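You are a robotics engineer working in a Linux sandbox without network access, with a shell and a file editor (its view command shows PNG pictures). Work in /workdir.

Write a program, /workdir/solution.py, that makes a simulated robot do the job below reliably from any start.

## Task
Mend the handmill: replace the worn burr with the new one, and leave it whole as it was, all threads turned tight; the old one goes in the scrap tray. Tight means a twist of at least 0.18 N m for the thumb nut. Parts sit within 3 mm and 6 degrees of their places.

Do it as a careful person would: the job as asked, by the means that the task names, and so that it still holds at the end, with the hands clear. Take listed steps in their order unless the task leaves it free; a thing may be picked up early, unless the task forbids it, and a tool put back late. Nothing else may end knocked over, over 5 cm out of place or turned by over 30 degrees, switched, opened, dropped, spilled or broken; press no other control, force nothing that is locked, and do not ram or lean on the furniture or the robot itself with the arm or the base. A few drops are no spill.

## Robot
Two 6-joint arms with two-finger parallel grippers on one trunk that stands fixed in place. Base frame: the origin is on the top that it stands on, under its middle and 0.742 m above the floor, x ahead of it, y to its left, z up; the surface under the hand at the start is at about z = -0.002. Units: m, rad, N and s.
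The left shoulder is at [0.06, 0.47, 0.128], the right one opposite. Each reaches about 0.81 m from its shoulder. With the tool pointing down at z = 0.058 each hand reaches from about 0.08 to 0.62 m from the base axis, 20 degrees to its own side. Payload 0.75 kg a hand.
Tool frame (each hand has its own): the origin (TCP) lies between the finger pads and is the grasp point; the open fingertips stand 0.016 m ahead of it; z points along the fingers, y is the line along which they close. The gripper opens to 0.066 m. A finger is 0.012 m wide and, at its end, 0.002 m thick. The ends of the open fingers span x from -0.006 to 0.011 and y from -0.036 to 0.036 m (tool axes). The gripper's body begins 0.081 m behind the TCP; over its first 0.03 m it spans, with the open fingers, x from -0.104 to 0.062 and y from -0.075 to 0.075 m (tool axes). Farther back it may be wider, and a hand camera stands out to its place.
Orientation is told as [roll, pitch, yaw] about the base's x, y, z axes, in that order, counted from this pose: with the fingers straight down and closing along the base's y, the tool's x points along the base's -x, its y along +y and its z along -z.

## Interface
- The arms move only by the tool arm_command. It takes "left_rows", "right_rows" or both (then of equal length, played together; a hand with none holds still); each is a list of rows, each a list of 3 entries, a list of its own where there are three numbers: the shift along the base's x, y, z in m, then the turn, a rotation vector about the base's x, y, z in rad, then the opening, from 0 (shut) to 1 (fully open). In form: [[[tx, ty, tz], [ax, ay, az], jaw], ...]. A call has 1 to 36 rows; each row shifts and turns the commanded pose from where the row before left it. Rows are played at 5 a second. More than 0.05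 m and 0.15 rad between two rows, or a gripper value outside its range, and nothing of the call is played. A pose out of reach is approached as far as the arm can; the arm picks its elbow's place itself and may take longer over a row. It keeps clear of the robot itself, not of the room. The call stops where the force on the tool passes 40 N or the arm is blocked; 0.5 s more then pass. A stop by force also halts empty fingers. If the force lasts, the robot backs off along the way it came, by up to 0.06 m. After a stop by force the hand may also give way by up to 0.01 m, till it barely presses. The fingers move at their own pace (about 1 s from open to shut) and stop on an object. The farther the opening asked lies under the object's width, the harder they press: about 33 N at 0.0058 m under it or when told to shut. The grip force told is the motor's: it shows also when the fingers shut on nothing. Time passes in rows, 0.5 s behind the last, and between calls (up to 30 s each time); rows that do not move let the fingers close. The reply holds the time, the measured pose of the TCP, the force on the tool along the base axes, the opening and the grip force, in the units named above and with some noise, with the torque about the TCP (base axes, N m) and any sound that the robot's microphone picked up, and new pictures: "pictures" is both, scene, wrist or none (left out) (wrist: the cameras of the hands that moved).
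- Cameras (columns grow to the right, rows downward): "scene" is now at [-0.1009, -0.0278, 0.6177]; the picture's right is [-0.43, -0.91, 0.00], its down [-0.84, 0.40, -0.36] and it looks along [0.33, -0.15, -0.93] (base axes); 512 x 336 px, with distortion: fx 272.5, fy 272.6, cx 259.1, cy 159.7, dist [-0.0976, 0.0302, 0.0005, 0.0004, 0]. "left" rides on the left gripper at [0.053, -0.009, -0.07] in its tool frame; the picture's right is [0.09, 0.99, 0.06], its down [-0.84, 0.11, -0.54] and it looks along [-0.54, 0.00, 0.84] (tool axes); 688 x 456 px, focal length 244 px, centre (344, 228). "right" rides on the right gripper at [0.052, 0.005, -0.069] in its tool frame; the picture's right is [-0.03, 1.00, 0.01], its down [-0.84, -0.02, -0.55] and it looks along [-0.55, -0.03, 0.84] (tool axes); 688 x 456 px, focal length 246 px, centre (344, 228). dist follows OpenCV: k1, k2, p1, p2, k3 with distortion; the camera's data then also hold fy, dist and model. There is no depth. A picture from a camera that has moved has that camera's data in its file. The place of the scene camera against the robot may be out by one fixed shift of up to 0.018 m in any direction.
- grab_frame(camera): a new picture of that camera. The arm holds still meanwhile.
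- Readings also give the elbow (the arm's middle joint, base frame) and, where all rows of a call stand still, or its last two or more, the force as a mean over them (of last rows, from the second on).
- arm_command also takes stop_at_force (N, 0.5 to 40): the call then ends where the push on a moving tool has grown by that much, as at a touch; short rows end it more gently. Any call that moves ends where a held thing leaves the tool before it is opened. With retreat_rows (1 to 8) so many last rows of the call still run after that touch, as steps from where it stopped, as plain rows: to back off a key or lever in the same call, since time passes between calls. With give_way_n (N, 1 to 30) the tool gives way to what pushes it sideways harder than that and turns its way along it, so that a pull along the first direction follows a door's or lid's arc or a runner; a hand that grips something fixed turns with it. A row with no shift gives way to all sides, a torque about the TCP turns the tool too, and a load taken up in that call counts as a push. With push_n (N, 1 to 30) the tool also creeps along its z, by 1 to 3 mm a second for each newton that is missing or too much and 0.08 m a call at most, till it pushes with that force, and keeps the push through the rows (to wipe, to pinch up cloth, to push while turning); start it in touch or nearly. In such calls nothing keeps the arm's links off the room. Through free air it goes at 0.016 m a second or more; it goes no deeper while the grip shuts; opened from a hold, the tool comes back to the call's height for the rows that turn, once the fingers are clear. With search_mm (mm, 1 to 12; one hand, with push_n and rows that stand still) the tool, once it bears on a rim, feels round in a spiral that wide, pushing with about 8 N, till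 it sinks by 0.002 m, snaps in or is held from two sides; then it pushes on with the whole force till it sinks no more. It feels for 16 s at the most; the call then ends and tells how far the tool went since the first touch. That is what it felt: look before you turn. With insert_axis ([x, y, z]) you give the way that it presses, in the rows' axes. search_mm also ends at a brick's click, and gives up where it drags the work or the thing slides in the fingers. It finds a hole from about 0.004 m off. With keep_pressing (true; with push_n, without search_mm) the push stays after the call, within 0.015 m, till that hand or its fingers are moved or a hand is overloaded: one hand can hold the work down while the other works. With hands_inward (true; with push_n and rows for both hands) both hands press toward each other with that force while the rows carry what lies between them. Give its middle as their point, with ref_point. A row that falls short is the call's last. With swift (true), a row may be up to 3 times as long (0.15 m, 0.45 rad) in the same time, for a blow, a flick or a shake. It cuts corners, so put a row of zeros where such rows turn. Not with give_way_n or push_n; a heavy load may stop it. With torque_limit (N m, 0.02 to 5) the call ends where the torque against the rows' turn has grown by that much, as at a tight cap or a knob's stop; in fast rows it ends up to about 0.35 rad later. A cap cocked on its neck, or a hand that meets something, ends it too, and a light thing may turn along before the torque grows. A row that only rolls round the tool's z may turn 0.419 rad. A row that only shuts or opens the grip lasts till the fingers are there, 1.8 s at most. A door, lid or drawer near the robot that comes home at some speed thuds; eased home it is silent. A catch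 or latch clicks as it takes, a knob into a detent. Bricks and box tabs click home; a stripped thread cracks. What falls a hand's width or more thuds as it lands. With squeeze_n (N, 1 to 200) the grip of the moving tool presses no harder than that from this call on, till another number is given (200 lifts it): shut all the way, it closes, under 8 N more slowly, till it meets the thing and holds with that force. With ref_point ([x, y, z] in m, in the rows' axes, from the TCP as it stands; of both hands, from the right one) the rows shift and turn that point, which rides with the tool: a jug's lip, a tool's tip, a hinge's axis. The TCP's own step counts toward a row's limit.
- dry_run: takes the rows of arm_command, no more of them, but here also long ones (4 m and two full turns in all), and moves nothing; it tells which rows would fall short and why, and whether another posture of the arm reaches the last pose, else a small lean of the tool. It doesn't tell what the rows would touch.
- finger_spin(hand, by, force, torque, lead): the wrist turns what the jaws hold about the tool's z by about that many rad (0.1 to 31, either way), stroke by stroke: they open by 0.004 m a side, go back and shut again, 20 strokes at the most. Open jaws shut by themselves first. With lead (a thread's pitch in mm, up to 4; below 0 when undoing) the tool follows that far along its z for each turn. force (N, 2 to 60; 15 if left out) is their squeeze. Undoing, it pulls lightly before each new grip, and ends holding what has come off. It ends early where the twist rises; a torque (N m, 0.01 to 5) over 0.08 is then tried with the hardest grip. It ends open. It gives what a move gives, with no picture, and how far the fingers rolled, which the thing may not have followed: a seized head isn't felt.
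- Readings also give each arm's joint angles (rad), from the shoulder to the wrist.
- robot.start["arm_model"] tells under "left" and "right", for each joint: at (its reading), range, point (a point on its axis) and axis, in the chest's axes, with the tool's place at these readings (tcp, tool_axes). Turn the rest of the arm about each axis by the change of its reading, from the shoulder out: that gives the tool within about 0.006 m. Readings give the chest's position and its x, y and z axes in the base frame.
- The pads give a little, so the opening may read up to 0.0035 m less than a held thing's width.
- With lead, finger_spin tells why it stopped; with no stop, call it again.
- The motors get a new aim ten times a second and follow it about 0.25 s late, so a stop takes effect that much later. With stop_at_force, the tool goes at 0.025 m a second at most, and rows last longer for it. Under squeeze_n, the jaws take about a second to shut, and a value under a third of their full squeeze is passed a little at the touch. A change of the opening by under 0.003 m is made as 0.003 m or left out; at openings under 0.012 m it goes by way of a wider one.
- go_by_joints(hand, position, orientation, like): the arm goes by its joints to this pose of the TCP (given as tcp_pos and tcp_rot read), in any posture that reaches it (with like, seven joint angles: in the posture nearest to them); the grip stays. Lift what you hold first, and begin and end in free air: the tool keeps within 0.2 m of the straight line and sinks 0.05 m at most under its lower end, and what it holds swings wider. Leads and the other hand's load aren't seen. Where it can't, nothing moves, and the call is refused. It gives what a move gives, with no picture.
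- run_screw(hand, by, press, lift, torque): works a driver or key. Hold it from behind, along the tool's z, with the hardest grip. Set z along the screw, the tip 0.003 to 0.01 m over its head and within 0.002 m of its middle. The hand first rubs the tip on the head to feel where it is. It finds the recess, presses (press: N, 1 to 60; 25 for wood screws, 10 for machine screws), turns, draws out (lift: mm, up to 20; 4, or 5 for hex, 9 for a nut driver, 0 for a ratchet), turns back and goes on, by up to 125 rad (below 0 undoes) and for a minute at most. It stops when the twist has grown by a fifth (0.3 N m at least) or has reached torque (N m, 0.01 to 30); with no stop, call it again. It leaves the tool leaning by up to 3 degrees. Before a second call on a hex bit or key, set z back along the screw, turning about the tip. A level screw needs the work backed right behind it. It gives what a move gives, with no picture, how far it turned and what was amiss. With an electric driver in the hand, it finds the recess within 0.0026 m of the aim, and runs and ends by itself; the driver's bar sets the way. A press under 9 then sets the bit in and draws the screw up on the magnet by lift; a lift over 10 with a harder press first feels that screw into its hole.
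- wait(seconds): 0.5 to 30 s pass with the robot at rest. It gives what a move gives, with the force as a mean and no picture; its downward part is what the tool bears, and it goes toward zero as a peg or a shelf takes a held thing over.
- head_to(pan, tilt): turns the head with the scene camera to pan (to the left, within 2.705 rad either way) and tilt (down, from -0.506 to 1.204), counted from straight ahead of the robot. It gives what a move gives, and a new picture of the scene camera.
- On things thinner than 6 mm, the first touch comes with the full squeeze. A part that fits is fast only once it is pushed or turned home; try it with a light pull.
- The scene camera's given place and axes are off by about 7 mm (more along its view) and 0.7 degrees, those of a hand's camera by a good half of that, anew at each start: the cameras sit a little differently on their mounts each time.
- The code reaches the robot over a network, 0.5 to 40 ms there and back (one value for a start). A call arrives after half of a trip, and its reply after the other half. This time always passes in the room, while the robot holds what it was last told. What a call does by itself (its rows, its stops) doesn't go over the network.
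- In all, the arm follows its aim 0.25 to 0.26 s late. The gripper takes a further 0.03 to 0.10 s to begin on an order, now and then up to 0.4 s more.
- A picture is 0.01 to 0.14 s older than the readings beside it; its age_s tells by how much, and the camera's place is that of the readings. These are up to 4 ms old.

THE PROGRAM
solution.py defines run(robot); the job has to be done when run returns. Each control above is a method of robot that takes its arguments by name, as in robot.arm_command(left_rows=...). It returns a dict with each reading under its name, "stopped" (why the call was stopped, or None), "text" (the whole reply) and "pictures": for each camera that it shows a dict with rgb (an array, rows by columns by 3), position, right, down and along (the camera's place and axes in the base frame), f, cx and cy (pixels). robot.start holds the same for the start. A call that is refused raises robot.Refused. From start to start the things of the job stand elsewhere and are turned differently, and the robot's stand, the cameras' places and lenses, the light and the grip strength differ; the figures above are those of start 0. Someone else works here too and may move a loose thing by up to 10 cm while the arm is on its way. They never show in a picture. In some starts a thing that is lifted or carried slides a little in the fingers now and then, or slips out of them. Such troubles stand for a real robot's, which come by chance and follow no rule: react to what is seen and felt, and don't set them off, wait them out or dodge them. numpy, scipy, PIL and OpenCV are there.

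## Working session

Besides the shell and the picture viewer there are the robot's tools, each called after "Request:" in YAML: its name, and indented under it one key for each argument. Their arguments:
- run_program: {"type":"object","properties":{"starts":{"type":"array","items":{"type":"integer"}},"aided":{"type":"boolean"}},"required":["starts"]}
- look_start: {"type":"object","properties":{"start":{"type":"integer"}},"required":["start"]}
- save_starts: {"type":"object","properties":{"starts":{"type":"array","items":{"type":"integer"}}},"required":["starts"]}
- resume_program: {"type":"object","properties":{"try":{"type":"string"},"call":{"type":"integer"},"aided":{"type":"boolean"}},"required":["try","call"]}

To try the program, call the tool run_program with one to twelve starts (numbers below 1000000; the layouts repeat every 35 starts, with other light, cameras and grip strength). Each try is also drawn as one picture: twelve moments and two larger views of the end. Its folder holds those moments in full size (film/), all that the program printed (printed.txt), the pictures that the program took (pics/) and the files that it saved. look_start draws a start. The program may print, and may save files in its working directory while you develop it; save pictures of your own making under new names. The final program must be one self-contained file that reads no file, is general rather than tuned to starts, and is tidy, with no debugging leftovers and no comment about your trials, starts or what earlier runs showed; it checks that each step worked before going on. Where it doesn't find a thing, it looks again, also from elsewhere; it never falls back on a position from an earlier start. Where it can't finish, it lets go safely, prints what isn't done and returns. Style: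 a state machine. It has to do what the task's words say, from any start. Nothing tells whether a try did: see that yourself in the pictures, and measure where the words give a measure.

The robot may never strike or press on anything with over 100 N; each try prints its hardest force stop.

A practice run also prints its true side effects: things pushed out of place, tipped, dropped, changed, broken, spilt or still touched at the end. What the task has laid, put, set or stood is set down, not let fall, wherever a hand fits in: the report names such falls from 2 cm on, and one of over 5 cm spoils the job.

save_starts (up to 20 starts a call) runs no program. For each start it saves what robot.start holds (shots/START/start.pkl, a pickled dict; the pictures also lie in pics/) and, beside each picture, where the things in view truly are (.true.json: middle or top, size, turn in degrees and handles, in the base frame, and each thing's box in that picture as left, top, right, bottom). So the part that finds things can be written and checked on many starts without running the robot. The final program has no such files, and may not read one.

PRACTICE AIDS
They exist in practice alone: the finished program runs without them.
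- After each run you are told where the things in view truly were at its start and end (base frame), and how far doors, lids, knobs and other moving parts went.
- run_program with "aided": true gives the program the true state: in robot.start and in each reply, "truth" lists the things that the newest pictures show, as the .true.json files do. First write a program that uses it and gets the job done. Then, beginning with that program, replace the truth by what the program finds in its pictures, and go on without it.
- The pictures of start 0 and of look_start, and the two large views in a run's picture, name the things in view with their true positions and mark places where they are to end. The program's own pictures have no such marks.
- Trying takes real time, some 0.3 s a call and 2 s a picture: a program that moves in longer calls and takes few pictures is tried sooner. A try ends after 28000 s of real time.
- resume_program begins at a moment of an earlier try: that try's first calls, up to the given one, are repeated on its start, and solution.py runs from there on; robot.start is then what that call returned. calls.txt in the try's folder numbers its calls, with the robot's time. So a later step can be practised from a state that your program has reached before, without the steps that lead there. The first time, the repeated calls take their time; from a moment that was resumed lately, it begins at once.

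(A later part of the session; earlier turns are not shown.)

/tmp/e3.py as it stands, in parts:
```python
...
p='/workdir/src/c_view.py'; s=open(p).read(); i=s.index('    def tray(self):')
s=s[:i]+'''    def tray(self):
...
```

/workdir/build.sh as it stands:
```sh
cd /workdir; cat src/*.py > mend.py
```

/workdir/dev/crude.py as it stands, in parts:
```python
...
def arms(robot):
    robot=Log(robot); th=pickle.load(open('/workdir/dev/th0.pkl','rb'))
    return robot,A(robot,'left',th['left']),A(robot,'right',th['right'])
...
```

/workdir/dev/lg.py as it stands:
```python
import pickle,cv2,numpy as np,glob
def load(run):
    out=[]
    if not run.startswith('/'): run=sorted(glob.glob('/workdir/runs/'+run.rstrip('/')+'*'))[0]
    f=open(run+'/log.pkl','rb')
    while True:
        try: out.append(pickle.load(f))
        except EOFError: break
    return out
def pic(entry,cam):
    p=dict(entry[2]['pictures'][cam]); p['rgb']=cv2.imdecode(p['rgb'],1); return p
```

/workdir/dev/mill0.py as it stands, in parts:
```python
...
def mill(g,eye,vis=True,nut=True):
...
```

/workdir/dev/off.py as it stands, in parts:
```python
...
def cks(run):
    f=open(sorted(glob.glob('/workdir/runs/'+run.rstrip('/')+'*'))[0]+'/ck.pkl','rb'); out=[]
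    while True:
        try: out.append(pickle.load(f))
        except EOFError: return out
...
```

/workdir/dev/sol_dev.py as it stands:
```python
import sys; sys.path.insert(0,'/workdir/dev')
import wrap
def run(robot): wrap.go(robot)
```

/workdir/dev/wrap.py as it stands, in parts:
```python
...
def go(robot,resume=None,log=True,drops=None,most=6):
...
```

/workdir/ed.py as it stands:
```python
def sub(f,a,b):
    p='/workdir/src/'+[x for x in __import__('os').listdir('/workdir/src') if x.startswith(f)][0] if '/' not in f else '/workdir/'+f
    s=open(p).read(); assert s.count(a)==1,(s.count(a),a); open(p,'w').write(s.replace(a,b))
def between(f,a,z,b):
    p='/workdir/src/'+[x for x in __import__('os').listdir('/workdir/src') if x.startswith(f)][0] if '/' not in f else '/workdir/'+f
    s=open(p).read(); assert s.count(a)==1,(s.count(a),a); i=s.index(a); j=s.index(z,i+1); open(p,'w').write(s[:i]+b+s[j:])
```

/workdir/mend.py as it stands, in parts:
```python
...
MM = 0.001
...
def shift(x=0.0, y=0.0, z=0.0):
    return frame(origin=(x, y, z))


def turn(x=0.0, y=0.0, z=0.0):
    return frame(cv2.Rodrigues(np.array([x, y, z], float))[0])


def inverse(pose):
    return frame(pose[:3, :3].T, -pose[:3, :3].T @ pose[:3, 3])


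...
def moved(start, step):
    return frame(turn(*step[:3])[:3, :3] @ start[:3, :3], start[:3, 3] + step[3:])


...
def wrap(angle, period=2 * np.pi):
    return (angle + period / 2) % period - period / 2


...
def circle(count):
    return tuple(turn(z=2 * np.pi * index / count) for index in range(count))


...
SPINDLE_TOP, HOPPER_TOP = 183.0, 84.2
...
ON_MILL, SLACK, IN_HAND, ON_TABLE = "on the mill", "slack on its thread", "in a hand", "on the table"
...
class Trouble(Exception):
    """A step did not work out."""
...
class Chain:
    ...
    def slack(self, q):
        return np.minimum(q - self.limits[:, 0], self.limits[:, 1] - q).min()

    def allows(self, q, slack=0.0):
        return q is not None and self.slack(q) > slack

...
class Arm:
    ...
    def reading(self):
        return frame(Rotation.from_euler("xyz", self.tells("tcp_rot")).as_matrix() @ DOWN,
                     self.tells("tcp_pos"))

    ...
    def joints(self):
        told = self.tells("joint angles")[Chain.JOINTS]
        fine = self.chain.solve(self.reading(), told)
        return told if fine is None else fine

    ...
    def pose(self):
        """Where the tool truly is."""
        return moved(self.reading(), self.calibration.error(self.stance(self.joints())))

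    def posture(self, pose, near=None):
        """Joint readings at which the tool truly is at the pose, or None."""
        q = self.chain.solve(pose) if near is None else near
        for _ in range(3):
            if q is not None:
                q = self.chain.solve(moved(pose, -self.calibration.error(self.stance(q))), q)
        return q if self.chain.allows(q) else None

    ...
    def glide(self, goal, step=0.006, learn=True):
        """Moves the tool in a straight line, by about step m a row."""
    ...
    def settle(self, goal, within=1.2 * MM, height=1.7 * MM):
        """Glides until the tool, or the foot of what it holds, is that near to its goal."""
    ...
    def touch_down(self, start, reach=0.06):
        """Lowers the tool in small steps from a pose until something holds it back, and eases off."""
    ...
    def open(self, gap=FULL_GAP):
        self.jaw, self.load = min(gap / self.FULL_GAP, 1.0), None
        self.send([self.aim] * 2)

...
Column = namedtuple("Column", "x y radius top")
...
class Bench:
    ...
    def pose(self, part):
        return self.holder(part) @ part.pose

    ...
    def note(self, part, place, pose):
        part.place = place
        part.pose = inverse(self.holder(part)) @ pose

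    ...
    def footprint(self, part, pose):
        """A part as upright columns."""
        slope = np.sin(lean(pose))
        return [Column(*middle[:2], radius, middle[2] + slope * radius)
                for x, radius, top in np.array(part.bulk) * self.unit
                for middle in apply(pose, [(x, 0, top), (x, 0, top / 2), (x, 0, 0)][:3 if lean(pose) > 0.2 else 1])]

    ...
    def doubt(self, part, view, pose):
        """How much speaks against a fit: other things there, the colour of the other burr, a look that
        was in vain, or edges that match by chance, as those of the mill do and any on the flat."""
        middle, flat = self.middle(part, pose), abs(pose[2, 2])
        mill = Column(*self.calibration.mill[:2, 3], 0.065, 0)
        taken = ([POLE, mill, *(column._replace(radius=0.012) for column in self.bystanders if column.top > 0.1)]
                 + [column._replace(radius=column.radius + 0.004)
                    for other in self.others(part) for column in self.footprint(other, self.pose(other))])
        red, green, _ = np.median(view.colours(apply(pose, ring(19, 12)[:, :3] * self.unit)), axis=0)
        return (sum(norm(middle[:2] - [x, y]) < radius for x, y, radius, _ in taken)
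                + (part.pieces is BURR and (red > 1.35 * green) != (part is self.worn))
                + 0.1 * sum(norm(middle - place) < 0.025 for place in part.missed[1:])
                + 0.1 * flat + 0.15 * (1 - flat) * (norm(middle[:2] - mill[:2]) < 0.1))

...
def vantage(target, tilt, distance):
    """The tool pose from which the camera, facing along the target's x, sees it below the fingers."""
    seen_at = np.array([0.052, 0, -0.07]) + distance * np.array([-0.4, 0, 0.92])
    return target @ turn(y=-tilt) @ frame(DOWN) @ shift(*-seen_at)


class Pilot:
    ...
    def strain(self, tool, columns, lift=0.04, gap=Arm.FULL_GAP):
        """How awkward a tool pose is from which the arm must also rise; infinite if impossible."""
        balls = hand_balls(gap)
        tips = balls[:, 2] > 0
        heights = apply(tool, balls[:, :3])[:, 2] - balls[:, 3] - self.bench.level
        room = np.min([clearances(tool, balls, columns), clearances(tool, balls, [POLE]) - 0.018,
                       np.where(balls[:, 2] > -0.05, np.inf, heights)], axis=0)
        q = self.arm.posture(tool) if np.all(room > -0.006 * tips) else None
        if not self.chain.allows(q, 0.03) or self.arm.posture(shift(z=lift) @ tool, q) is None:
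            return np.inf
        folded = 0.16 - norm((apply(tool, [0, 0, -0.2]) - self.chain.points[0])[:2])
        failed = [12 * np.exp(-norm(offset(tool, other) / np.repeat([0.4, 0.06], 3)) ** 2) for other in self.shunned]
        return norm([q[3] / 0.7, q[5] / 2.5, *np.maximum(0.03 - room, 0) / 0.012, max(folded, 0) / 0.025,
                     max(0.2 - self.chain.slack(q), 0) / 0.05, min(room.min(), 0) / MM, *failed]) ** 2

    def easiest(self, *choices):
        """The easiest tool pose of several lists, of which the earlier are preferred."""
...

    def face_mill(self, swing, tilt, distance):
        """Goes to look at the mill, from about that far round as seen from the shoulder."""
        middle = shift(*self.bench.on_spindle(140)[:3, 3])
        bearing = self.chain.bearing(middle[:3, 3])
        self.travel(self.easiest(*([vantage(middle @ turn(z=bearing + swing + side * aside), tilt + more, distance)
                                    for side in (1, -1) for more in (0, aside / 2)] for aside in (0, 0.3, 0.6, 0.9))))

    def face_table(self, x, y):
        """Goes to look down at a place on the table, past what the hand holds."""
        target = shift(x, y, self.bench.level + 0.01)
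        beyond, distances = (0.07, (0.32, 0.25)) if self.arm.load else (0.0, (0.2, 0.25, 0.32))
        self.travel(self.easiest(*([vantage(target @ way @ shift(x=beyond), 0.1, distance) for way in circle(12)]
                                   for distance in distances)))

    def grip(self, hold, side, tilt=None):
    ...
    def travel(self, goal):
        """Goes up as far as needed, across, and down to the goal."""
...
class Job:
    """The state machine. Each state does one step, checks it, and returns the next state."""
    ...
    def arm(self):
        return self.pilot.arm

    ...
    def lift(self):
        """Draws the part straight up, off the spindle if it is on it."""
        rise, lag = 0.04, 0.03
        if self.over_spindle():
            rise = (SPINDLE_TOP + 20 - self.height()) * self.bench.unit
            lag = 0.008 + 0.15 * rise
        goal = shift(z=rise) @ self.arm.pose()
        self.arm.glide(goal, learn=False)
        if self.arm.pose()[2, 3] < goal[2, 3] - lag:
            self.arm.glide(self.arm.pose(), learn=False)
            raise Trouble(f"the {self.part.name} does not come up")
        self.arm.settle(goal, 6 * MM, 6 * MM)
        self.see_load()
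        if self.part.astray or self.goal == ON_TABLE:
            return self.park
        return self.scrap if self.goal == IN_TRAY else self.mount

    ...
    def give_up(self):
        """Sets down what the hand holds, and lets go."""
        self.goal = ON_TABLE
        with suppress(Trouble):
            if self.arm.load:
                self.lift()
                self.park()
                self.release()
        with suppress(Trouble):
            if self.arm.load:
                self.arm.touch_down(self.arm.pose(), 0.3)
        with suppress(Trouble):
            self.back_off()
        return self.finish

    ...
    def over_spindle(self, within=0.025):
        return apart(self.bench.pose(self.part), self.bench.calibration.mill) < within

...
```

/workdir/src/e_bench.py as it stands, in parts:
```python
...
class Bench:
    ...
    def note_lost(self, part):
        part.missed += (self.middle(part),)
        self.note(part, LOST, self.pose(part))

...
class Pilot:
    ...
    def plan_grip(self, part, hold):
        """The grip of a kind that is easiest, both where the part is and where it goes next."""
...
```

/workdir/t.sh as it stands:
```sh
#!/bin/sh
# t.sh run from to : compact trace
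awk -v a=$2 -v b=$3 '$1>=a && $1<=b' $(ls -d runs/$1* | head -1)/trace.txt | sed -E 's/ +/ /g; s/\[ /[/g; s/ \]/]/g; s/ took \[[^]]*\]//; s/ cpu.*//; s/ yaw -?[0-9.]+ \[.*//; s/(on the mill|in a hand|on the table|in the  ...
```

View /workdir/pics/a.png

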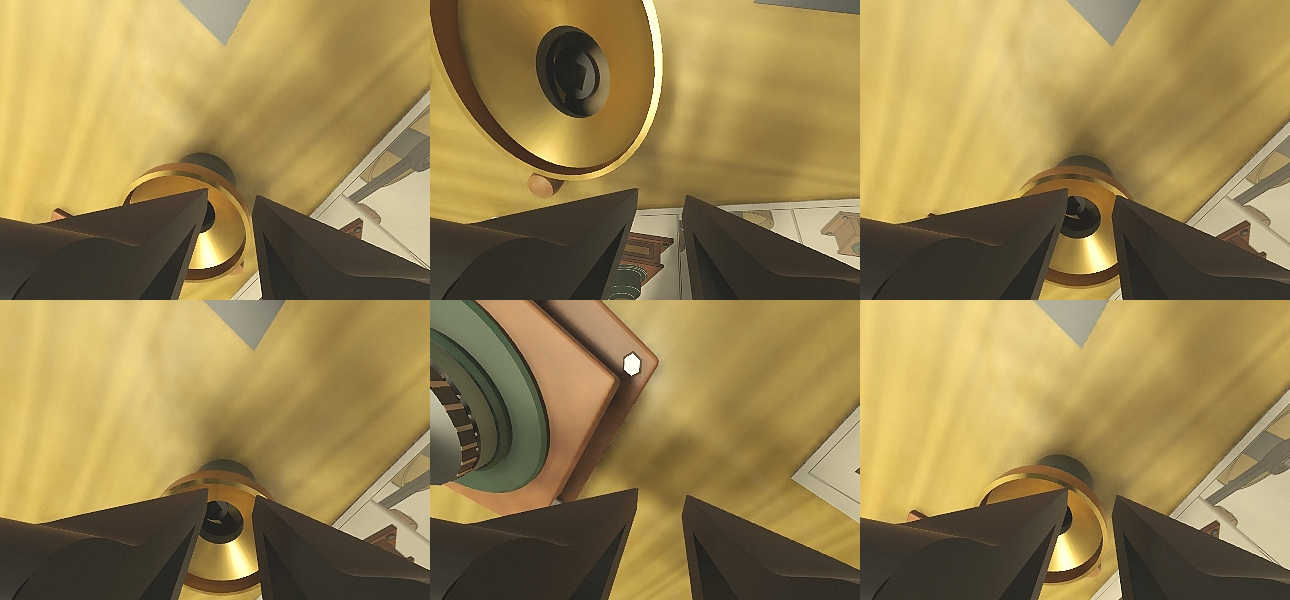

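```bash
cd /workdir && python3 - <<'E'
import sys
sys.path.insert(0,'/workdir')
from ed import *
sub('e','''        """How much speaks against a fit: other things there, the colour of the other burr, a look that
        was in vain, or edges that match by chance, as those of the mill do and any on the flat."""
''','''        """How much speaks against a fit: things there that it cannot stand over, the colour of the other burr,
        a look that was in vain, or edges that match by chance, as those of the mill do and any on the flat."""
''')
sub('e','''        mill = Column(*self.calibration.mill[:2, 3], 0.065, 0)
        taken = (''','''        mill = Column(*self.calibration.mill[:2, 3], 0.065, 0)
        others = [other for other in self.others(part) if part is not self.hopper or other.place == ON_MILL]
        taken = (''')
sub('e','''                    for other in self.others(part) for column in self.footprint(other, self.pose(other))])''','''                    for other in others for column in self.footprint(other, self.pose(other))])''')
sub('e','''    def face_mill(self, swing, tilt, distance):''','''    def face(self, choices):
        """Goes to the easiest of some poses to look from, and opens empty fingers out of the camera's way."""
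        self.travel(self.easiest(*choices))
        if not self.arm.load and self.arm.jaw < 1:
            self.arm.open()

    def face_mill(self, swing, tilt, distance):''')
sub('e','''        self.travel(self.easiest(*([vantage(middle @ turn(z=bearing + swing + side * aside), tilt + more, distance)
                                    for side in (1, -1) for more in (0, aside / 2)] for aside in (0, 0.3, 0.6, 0.9))))
''','''        self.face([vantage(middle @ turn(z=bearing + swing + side * aside), tilt + more, distance)
                   for side in (1, -1) for more in (0, aside / 2)] for aside in (0, 0.3, 0.6, 0.9))
''')
sub('e','''        self.travel(self.easiest(*([vantage(target @ way @ shift(x=beyond), 0.1, distance) for way in circle(12)]
                                   for distance in distances)))
''','''        self.face([vantage(target @ way @ shift(x=beyond), 0.1, distance) for way in circle(12)]
                  for distance in distances)
''')
E
sh build.sh; awk 'length>120' mend.py; cp dev/sol_dev.py solution.py
```

```text
(no output)
```

Request:
run_program:
  starts: [761,766]
  aided: true

```text
start 761: the program ran to its end; ended at 902 s after 522 calls; force stops 0; side effects: none; picture: runs/060_start761/film.png
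truly, at the start (base frame, m): new burr middle [0.153, -0.072, 0.006], turned 84.0 degrees; runner with its shaft middle [0.157, 0.058, 0.128], turned -92.0 degrees; brass hopper middle [0.157, 0.058, 0.109], turned -92.0 degrees; crank middle [0.156, 0.017, 0.177], turned -92.0 degrees; thumb nut middle [0.157, 0.058, 0.18], turned -149.0 degrees; scrap tray top [0.215, -0.344, 0.004], turned -119.0 degrees; leaflet middle [0.407, 0.367, 0.136], turned -77.0 degrees; sealed herb jar middle [0.54, -0.163, 0.072], turned -63.0 degrees; scrap tray middle [0.215, -0.344, 0.01], turned -119.0 degrees; sealed herb jar middle [0.522, -0.283, 0.072], turned -83.0 degrees; sealed herb jar middle [0.494, -0.41, 0.072], turned -66.0 degrees
truly, at the end (base frame, m): runner with its shaft middle [0.157, 0.059, 0.128], turned -89.0 degrees; brass hopper middle [0.157, 0.057, 0.109], turned -92.0 degrees; crank middle [0.158, 0.02, 0.18], turned -90.0 degrees; thumb nut middle [0.157, 0.058, 0.178], turned 112.0 degrees; worn burr middle [0.213, -0.345, 0.01], turned -29.0 degrees; scrap tray top [0.215, -0.344, 0.004], turned -119.0 degrees; leaflet middle [0.407, 0.367, 0.136], turned -77.0 degrees; scrap tray middle [0.215, -0.344, 0.01], turned -119.0 degrees; sealed herb jar middle [0.494, -0.41, 0.072], turned -66.0 degrees; sealed herb jar middle [0.522, -0.283, 0.072], turned -83.0 degrees
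The thumb nut took a twist of 0.37 N m.
The handmill is mended.

start 766: the program ran to its end; ended at 956 s after 537 calls; force stops 0; side effects: none; picture: runs/060_start766/film.png
truly, at the start (base frame, m): new burr middle [0.211, -0.099, -0.003], turned -126.0 degrees; runner with its shaft middle [0.175, 0.076, 0.117], turned -95.0 degrees; brass hopper middle [0.175, 0.076, 0.099], turned -95.0 degrees; crank middle [0.172, 0.038, 0.168], turned -95.0 degrees; thumb nut middle [0.175, 0.076, 0.166], turned -95.0 degrees; scrap tray top [0.206, -0.319, -0.005], turned 135.0 degrees; leaflet middle [0.433, 0.334, 0.122], turned -85.0 degrees; sealed herb jar middle [0.487, -0.206, 0.067], turned -96.0 degrees; sealed herb jar middle [0.521, -0.326, 0.067], turned -90.0 degrees; scrap tray middle [0.206, -0.319, 0.002], turned 135.0 degrees; sealed herb jar middle [0.455, -0.457, 0.067], turned -74.0 degrees
truly, at the end (base frame, m): runner with its shaft middle [0.175, 0.077, 0.117], turned -93.0 degrees; brass hopper middle [0.177, 0.075, 0.099], turned -96.0 degrees; crank middle [0.173, 0.039, 0.168], turned -94.0 degrees; thumb nut middle [0.175, 0.076, 0.166], turned 164.0 degrees; worn burr middle [0.212, -0.31, 0.001], turned 16.0 degrees; scrap tray top [0.206, -0.314, -0.005], turned 136.0 degrees; leaflet middle [0.433, 0.334, 0.122], turned -85.0 degrees; scrap tray middle [0.206, -0.314, 0.002], turned 136.0 degrees; sealed herb jar middle [0.455, -0.457, 0.067], turned -74.0 degrees; sealed herb jar middle [0.521, -0.326, 0.067], turned -90.0 degrees; sealed herb jar middle [0.487, -0.206, 0.067], turned -96.0 degrees
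Trouble: the runner is not where it was.
The thumb nut took a twist of 0.37 N m.
The handmill is mended.
```

```bash
cd /workdir; cat > /tmp/q3.py <<'E'
import sys; sys.path.insert(0,'/workdir/dev')
from off import *
import copy
np.set_printoptions(precision=3)
c=[c for c in cks('060_start766') if c[1]=='approach' and c[2].part.name=='runner'][0]
for yaw in (0,20,45,60,68,72,76,85):
    job=copy.deepcopy(c[2]); b=job.bench; p=b.runner; p.pose=turn(z=np.radians(yaw))
    pl=job.pilots['right'].plan_grip(p,p.holds[0]); tool=b.pose(p)@pl.grip; arm=b.arms['right']
    q=arm.posture(tool); top=shift(z=(SPINDLE_TOP+20-p.seat)*b.unit)@tool; q2=arm.posture(top,q)
    print(yaw,round(pl.strain,1),q,q2,arm.chain.slack(q2))
print(arm.chain.limits.T)
E
python3 /tmp/q3.py; ./t.sh 060_start766 180 204 | cut -c1-130 | head -30; ls runs/059_start766/pics/*.png | tail -4; cat runs/059_start766/pics/$(ls runs/059_start766/pics | grep json | tail -1)
```

```text
0 21.6 [ 1.335  0.398  1.415  0.098  0.829 -0.103] [ 1.334  0.367  1.091  0.078  1.184 -0.067] 0.6409258122539057
20 21.7 [ 1.317  0.403  1.407  0.163  0.846 -0.239] [ 1.317  0.374  1.08   0.131  1.198 -0.179] 0.6304435012406737
45 22.1 [ 1.24   0.473  1.292  0.401  1.031 -0.823] [ 1.24   0.464  0.936  0.349  1.371 -0.682] 0.48637238889604345
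60 22.3 [ 1.209  0.547  1.168  0.47   1.198 -1.092] [ 1.209  0.569  0.76   0.435  1.547 -0.922] 0.3095588716022017
68 22.4 [ 1.198  0.597  1.083  0.489  1.298 -1.216] [ 1.197  0.651  0.616  0.471  1.666 -1.027] 0.16550536864572202
72 22.4 [ 1.194  0.624  1.036  0.495  1.35  -1.273] [ 1.193  0.706  0.515  0.489  1.739 -1.069] 0.06485326418056386
76 22.7 [ 1.207  0.553  1.158  0.473  1.21  -1.109] [ 1.207  0.578  0.744  0.44   1.56  -0.937] 0.29416557573737884
85 22.8 [ 1.196  0.61   1.06   0.493  1.324 -1.245] [ 1.195  0.676  0.569  0.48   1.701 -1.049] 0.11893794024906629
[[-2.984 -1.745  0.45  -1.6    0.25  -2.984]
 [ 2.984  1.152  3.037  1.6    2.129  2.984]]
180 settle 1 [3.5 -3.9 -0. 0.8 -0.4 0.1]
181 push [-3.8 1.5 5. 0.3 -1.2 1.1] F [0.8 -0.6 0.6] h 6.4
182 push [-2.5 3.5 3.8 -0.9 -0.1 -0.2] F [0.7 -1.5 -0.3] h 2.6
183 push [-6.8 0.7 2.8 0.1 -0.8 1.3] F [-2.6 2.3 8.4] h 1.4
184 push [-10. -3.2 3.6 0.7 -1.7 3.9] F [-0.1 3.9 11.8] h 1.4
185 push [-20.1 -7.7 2.3 1.6 -3.1 6.] F [-2.2 4.8 16.2] h 1.0
186 push [-0.7 1.4 6.4 -0.1 -0. 0.3] F [1.1 -1.7 -1.] h 1.4
186 RELEASE hopper clock 368.9
187 push [-1.5 1.6 0.2 -0.1 -0.1 -0.] F [0.5 -2.9 -1.4] h 1.5
189 CHECK hopper clock 372.9
190 hopper q0.89 d [20.6 5.8 -0.1 -1.3 1.7 0.1] [120.6 260.2 -10.5] r[0. -0.1 -119.5] ERR [-0.6 -0.1 2.] yaw 1 tilt 0/0
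190 CHOOSE hopper clock 372.9
192 APPROACH runner clock 378.1
196 mill r q0.69 raw [-1. 10.6 4.4 0.5 0.9 0.4] unit 0.967
196 runner q0.70 d [-3.6 3.7 -0.7 -0. 1.2 -1.3] [-1.2 -0.1 -1.3] r[-0.2 -0.2 9.7] ERR [0.1 0.3 -0.9] yaw -0 tilt 0/0
196 TAKE runner clock 387.8
198 settle 2 [5.9 2.6 -1.2 -0.3 -0.3 1.6]
200 mill r q0.70 raw [0.5 8.3 2. 0. -0. 0.1] unit 0.967
200 runner q0.73 d [-1. -1.2 0.8 0.1 -0.1 0.8] [-1. -0. -0.5] r[-0.2 -0.2 9.7] ERR [0.2 0.2 -0.1] yaw -0 tilt 0/0
201 settle 1 [3.5 -3. 0.3 0.4 -0.6 0.6]
202 shut 0.0212 28.8
202 LIFT runner clock 395.5
203 push [-22. 3.6 -2.1 -0.1 -0.5 -8.9] F [-0.9 -2.1 -5.2] h 193.7
runs/059_start766/pics/209_left.png
runs/059_start766/pics/220_left.png
runs/059_start766/pics/226_right.png
runs/059_start766/pics/229_right.png
{"position": [0.2319, 0.0202, 0.1806], "right": [-0.759, -0.647, 0.0722], "down": [-0.2951, 0.4408, 0.8477], "along": [-0.5804, 0.622, -0.5256], "f": 202.6, "cx": 344.0, "cy": 228.0, "age_s": 0.046}
```

```bash
cd /workdir && (python3 dev/t_plan.py 'range(35)' > /tmp/plan_before.txt 2>&1; tail -3 /tmp/plan_before.txt | cut -c1-250; cat dev/t_plan.py | cut -c1-220)
```

```text
Still running in the background as job /tmp/bash_jobs.1000/0cb48b11b1b7 (pid 15459).
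```

```bash
cd /workdir && cat /tmp/bash_jobs.1000/0cb48b11b1b7/stdout | head -4; python3 - <<'E'
import sys
sys.path.insert(0,'/workdir')
from ed import *
sub('e','''        if not self.chain.allows(q, 0.03) or self.arm.posture(shift(z=lift) @ tool, q) is None:
            return np.inf
''','''        risen = self.arm.posture(shift(z=lift) @ tool, q) if self.chain.allows(q, 0.03) else None
        if risen is None:
            return np.inf
        slack = min(self.chain.slack(q), self.chain.slack(risen))
''')
sub('e','max(0.2 - self.chain.slack(q), 0) / 0.05','max(0.2 - slack, 0) / 0.05')
sub('f','''        """Draws the part straight up, off the spindle if it is on it."""
        rise, lag = 0.04, 0.03
''','''        """Draws the part straight up, off the spindle if it is on it; with a turn if the arm's reach needs one."""
        arm, rise, lag = self.arm, 0.04, 0.03
''')
sub('f','''        goal = shift(z=rise) @ self.arm.pose()
        self.arm.glide(goal, learn=False)
        if self.arm.pose()[2, 3] < goal[2, 3] - lag:
            self.arm.glide(self.arm.pose(), learn=False)
            raise Trouble(f"the {self.part.name} does not come up")
        self.arm.settle(goal, 6 * MM, 6 * MM)
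''','''        goals = [moved(self.bench.pose(self.part), np.array([0, 0, yaw, 0, 0, rise])) @ inverse(self.part.pose)
                 for yaw in (0, 0.2, -0.2)]
        goal = min(goals, key=lambda goal: arm.posture(goal, arm.joints()) is None)
        arm.glide(goal, learn=False)
        if arm.pose()[2, 3] < goal[2, 3] - lag:
            arm.glide(arm.pose(), learn=False)
            raise Trouble(f"the {self.part.name} does not come up")
        arm.settle(goal, 6 * MM, 6 * MM)
''')
sub('f','''                self.arm.touch_down(self.arm.pose(), 0.3)
''','''                self.arm.touch_down(self.arm.pose(), 0.3)
        if self.arm.load:
            self.bench.note(self.part, ON_MILL if self.over_spindle() else ON_TABLE, self.bench.pose(self.part))
''')
E
sh build.sh; awk 'length>120' mend.py; nproc; (python3 dev/t_plan.py 'range(35)' > /tmp/plan_after.txt 2>&1 &) ; python3 /tmp/q3.py | head -8
```

```text
32 stroke 5.6 run -0 hop -0 rows 1790 t20
33 stroke 5.6 run 0 hop 0 rows 1837 t16
34 stroke 5.6 run 0 hop 0 rows 1743 t16
"""kinematic dry run of the planner on all layouts"""
2
0 21.6 [ 1.335  0.398  1.415  0.098  0.829 -0.103] [ 1.334  0.367  1.091  0.078  1.184 -0.067] 0.6409258122539057
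20 21.7 [ 1.317  0.403  1.407  0.163  0.846 -0.239] [ 1.317  0.374  1.08   0.131  1.198 -0.179] 0.6304435012406737
45 22.1 [ 1.24   0.473  1.292  0.401  1.031 -0.823] [ 1.24   0.464  0.936  0.349  1.371 -0.682] 0.48637238889604345
60 22.3 [ 1.209  0.547  1.168  0.47   1.198 -1.092] [ 1.209  0.569  0.76   0.435  1.547 -0.922] 0.3095588716022017
68 22.6 [ 1.222  0.51   1.231  0.444  1.116 -0.974] [ 1.222  0.514  0.853  0.398  1.458 -0.817] 0.40309644313057796
72 22.7 [ 1.214  0.531  1.196  0.46   1.162 -1.043] [ 1.214  0.544  0.802  0.42   1.507 -0.879] 0.35245462885865536
76 22.7 [ 1.207  0.553  1.158  0.473  1.21  -1.109] [ 1.207  0.578  0.744  0.44   1.56  -0.937] 0.29416557573737884
85 27.8 [ 1.218  0.52   1.214  0.452  1.139 -1.009] [ 1.218  0.529  0.829  0.41   1.482 -0.848] 0.37863088297302044
```

```bash
cd /workdir && awk '$1>=362 && $1<=392' runs/059_start761/calls.txt | tr '\n' ';' | sed 's/ s arm_command/a/g'; echo; grep -n "LIFT hopper\|MOUNT hopper" runs/060_start761/trace.txt | cut -c1-60; grep -A1 "CHECK thumb\|CHECK crank\|CHECK hopper" runs/060_start761/trace.txt | grep "on the table" | sed -E 's/ +/ /g' | cut -c1-150
```

```text
362 643.0a;363 644.1a;364 644.1 s grab_frame;365 645.7a;366 646.8a;367 646.8 s grab_frame;368 648.2a;369 649.5a;370 651.9a;371 652.8a;372 653.7a;373 653.7 s grab_frame;374 657.2a;375 658.3a;376 660.0a;377 664.4a;378 664.4 s grab_frame;379 683.9a;380 684.9 s head_to;381 688.8a;382 688.8 s grab_frame;383 705.5a;384 709.2a;385 710.2a;386 710.2 s grab_frame;387 725.5a;388 728.8a;389 732.7a;390 732.7 s grab_frame;391 752.2a;392 753.2 s head_to;
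113:147 LIFT hopper clock 304.6 cpu 50 wall 262
267:327 LIFT hopper clock 581.1 cpu 72 wall 504
272:331 MOUNT hopper clock 585.1 cpu 72 wall 508
103 thumb nut on the table q0.70 d [ 6. 0.7 -0. 0.4 0.1 -0.5] [176.7 199. -4.4] r[ 0.1 -0.4 100. ] ERR [-1.9 0.9 1. ] yaw 2 tilt 0/0
137 crank on the table q0.86 d [ 16.7 9.5 -67. -0.8 -0.5 -4.8] [209.4 261.2 -2.3] r[ 0.2 -0. -23.8] ERR [-1.1 0.4 1.7] yaw 0 tilt 0/0
171 hopper on the table q0.91 d [19.9 3.6 -0.1 -0.6 2. -0.2] [113.3 268.6 -1.8] r[ -0. 0.1 -99.4] ERR [-0.5 0.8 1. ] yaw 1 tilt 0/0
```

```bash
cd /workdir && cat > solution.py <<'E'
import sys; sys.path.insert(0,'/workdir/dev')
import wrap, mend
def slipped(s):
    for a in s.bench.arms.values(): a.aim=a.reading()
    s.bench.note_lost(s.part); s.arm.load=None; s.troubles=1
    return s.recover
mend.Job.slipped=slipped
def run(robot): wrap.go(robot,resume=('060_start761',331,'slipped'))
E
```

```text
(no output)
```

Request:
resume_program:
  try: "059_start761"
  call: 374
  aided: true

```text
start 761: the program ran to its end; ended at 986 s after 193 calls; force stops 0; side effects: none; picture: runs/061_start761/film.png
truly, at the start (base frame, m): new burr middle [0.153, -0.072, 0.006], turned 84.0 degrees; runner with its shaft middle [0.157, 0.058, 0.128], turned -92.0 degrees; brass hopper middle [0.157, 0.058, 0.109], turned -92.0 degrees; crank middle [0.156, 0.017, 0.177], turned -92.0 degrees; thumb nut middle [0.157, 0.058, 0.18], turned -149.0 degrees; scrap tray top [0.215, -0.344, 0.004], turned -119.0 degrees; leaflet middle [0.407, 0.367, 0.136], turned -77.0 degrees; sealed herb jar middle [0.54, -0.163, 0.072], turned -63.0 degrees; scrap tray middle [0.215, -0.344, 0.01], turned -119.0 degrees; sealed herb jar middle [0.522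, -0.283, 0.072], turned -83.0 degrees; sealed herb jar middle [0.494, -0.41, 0.072], turned -66.0 degrees
truly, at the end (base frame, m): runner with its shaft middle [0.157, 0.059, 0.128], turned -89.0 degrees; brass hopper middle [0.158, 0.058, 0.109], turned -87.0 degrees; crank middle [0.157, 0.02, 0.18], turned -90.0 degrees; thumb nut middle [0.157, 0.058, 0.178], turned 110.0 degrees; worn burr middle [0.218, -0.346, 0.01], turned -29.0 degrees; scrap tray top [0.215, -0.344, 0.004], turned -119.0 degrees; leaflet middle [0.407, 0.367, 0.136], turned -77.0 degrees; scrap tray middle [0.215, -0.344, 0.01], turned -119.0 degrees; sealed herb jar middle [0.494, -0.41, 0.072], turned -66.0 degrees; sealed herb jar middle [0.522, -0.283, 0.072], turned -83.0 degrees
The thumb nut took a twist of 0.32 N m.
The handmill is mended.
```

```bash
cd /workdir && cat > solution.py <<'E'
import sys; sys.path.insert(0,'/workdir/dev')
import wrap, mend
def again(s):
    for a in s.bench.arms.values(): a.aim=a.reading()
    return s.lift
mend.Job.again=again
def run(robot): wrap.go(robot,resume=('060_start766',202,'again'))
E
```

```text
(no output)
```

Request:
resume_program:
  try: "059_start766"
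  call: 198
  aided: true

```text
start 766: the program ran to its end; ended at 970 s after 361 calls; force stops 0; side effects: none; picture: runs/062_start766/film.png
truly, at the start (base frame, m): new burr middle [0.211, -0.099, -0.003], turned -126.0 degrees; runner with its shaft middle [0.175, 0.076, 0.117], turned -95.0 degrees; brass hopper middle [0.175, 0.076, 0.099], turned -95.0 degrees; crank middle [0.172, 0.038, 0.168], turned -95.0 degrees; thumb nut middle [0.175, 0.076, 0.166], turned -95.0 degrees; scrap tray top [0.206, -0.319, -0.005], turned 135.0 degrees; leaflet middle [0.433, 0.334, 0.122], turned -85.0 degrees; sealed herb jar middle [0.487, -0.206, 0.067], turned -96.0 degrees; sealed herb jar middle [0.521, -0.326, 0.067], turned -90.0 degrees; scrap tray middle [0.206, -0.319, 0.002], turned 135.0 degrees; sealed herb jar middle [0.455, -0.457, 0.067], turned -74.0 degrees
truly, at the end (base frame, m): runner with its shaft middle [0.176, 0.077, 0.117], turned -93.0 degrees; brass hopper middle [0.175, 0.075, 0.099], turned -97.0 degrees; crank middle [0.174, 0.038, 0.168], turned -94.0 degrees; thumb nut middle [0.175, 0.076, 0.166], turned 176.0 degrees; worn burr middle [0.215, -0.312, 0.001], turned 17.0 degrees; scrap tray top [0.206, -0.313, -0.005], turned 137.0 degrees; leaflet middle [0.433, 0.334, 0.122], turned -85.0 degrees; scrap tray middle [0.206, -0.313, 0.002], turned 137.0 degrees; sealed herb jar middle [0.455, -0.457, 0.067], turned -74.0 degrees; sealed herb jar middle [0.521, -0.326, 0.067], turned -90.0 degrees; sealed herb jar middle [0.487, -0.206, 0.067], turned -96.0 degrees
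Trouble: the crank does not sit on the shaft.
The thumb nut took a twist of 0.33 N m.
The handmill is mended.
```

```bash
cd /workdir; cp mend.py solution.py; cp mend.py /tmp/mend_063.py; while pgrep -f t_plan.py >/dev/null; do sleep 5; [ $((i+=1)) -gt 100 ] && break; done; diff <(sed -E 's/ rows.*//; s/-0/0/g' /tmp/plan_before.txt) <(sed -E 's/ rows.*//; s/-0/0/g' /tmp/plan_after.txt) | cut -c1-200; wc -l /tmp/plan_after.txt; grep -v "^[0-9]* stroke [0-9.]* run -\?0 hop -\?0 rows" /tmp/plan_after.txt | cut -c1-200; n=$(grep " EASE" runs/062_start766/trace.txt | head -1 | cut -d' ' -f1); ./t.sh 062 $((n-12)) $((n+2)) | cut -c1-140; grep " tray " runs/062_start766/trace.txt | sed -E 's/ +/ /g' | cut -c1-160
```

```text
35 /tmp/plan_after.txt
211 settle 2 [1.5 3.2 -3.1 -0.7 -0.6 -0.4]
212 crank q0.71 d [0.3 -0.9 1.1 -0. -0.1 -0.] [29.9 0.1 12.1] r[-179.9 -10.7 -180.] ERR [-0.7 -0.2 0.4] yaw 0 tilt 0/1
212 slide crank [-2.4 -13.2 0.7 1.2 0.1 3.4]
217 settle 5 [-2.4 -0.3 -0. 0.2 -0.5 -0.2]
218 push [-10.9 -1.5 3.1 -0.1 -0.9 3.] F [0.3 1.2 1.7] h 163.8
219 ALIGN crank clock 726.7
220 screw False q6 -0.429 twist 0.05 gap 0.012 [26.2 0.3 -13.1] [0.5 -1.6 0.4]
221 screw False q6 -0.388 twist -0.04 gap 0.012 [25.4 0.7 -12.9] [0.3 -1.8 -0.1]
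222 screw False q6 -0.370 twist -0.11 gap 0.012 [25.3 0.4 -12.9] [-0.2 -1.4 0.4]
222 EASE crank clock 729.2
223 screw False q6 -0.334 twist -0.04 gap 0.012 [26.5 -0.3 -12.1] [-2.3 4.8 -1.2]
224 crank q0.63 d [246.2 -35.3 -12.3 0.1 -0.5 13.4] [28.4 0.2 -1.3] r[-178.5 -24.9 -179.6] ERR [-0.4 0.5 0.] yaw -0 tilt 20/21
224 slide crank [-24.9 234.5 14.2 2.1 0.1 -3.9]
224 RECOVER crank clock 730.9
224 LIFT crank clock 730.9
44 tray [ 212. -316. 7.8] r[ 0. 0. -45.8]
59 worn burr in the scrap tray q0.71 d [-10.8 13.4 25.8 2.4 5.7 0.2] [ 215.9 -309.7 -6. ] r[ 0.2 0.4 16.9] ERR [ 2.4 -0.1 0.1] yaw -0 tilt 0/0
62 tray [ 208. -312. 7.8] r[ 0. 0. -45.8]
```

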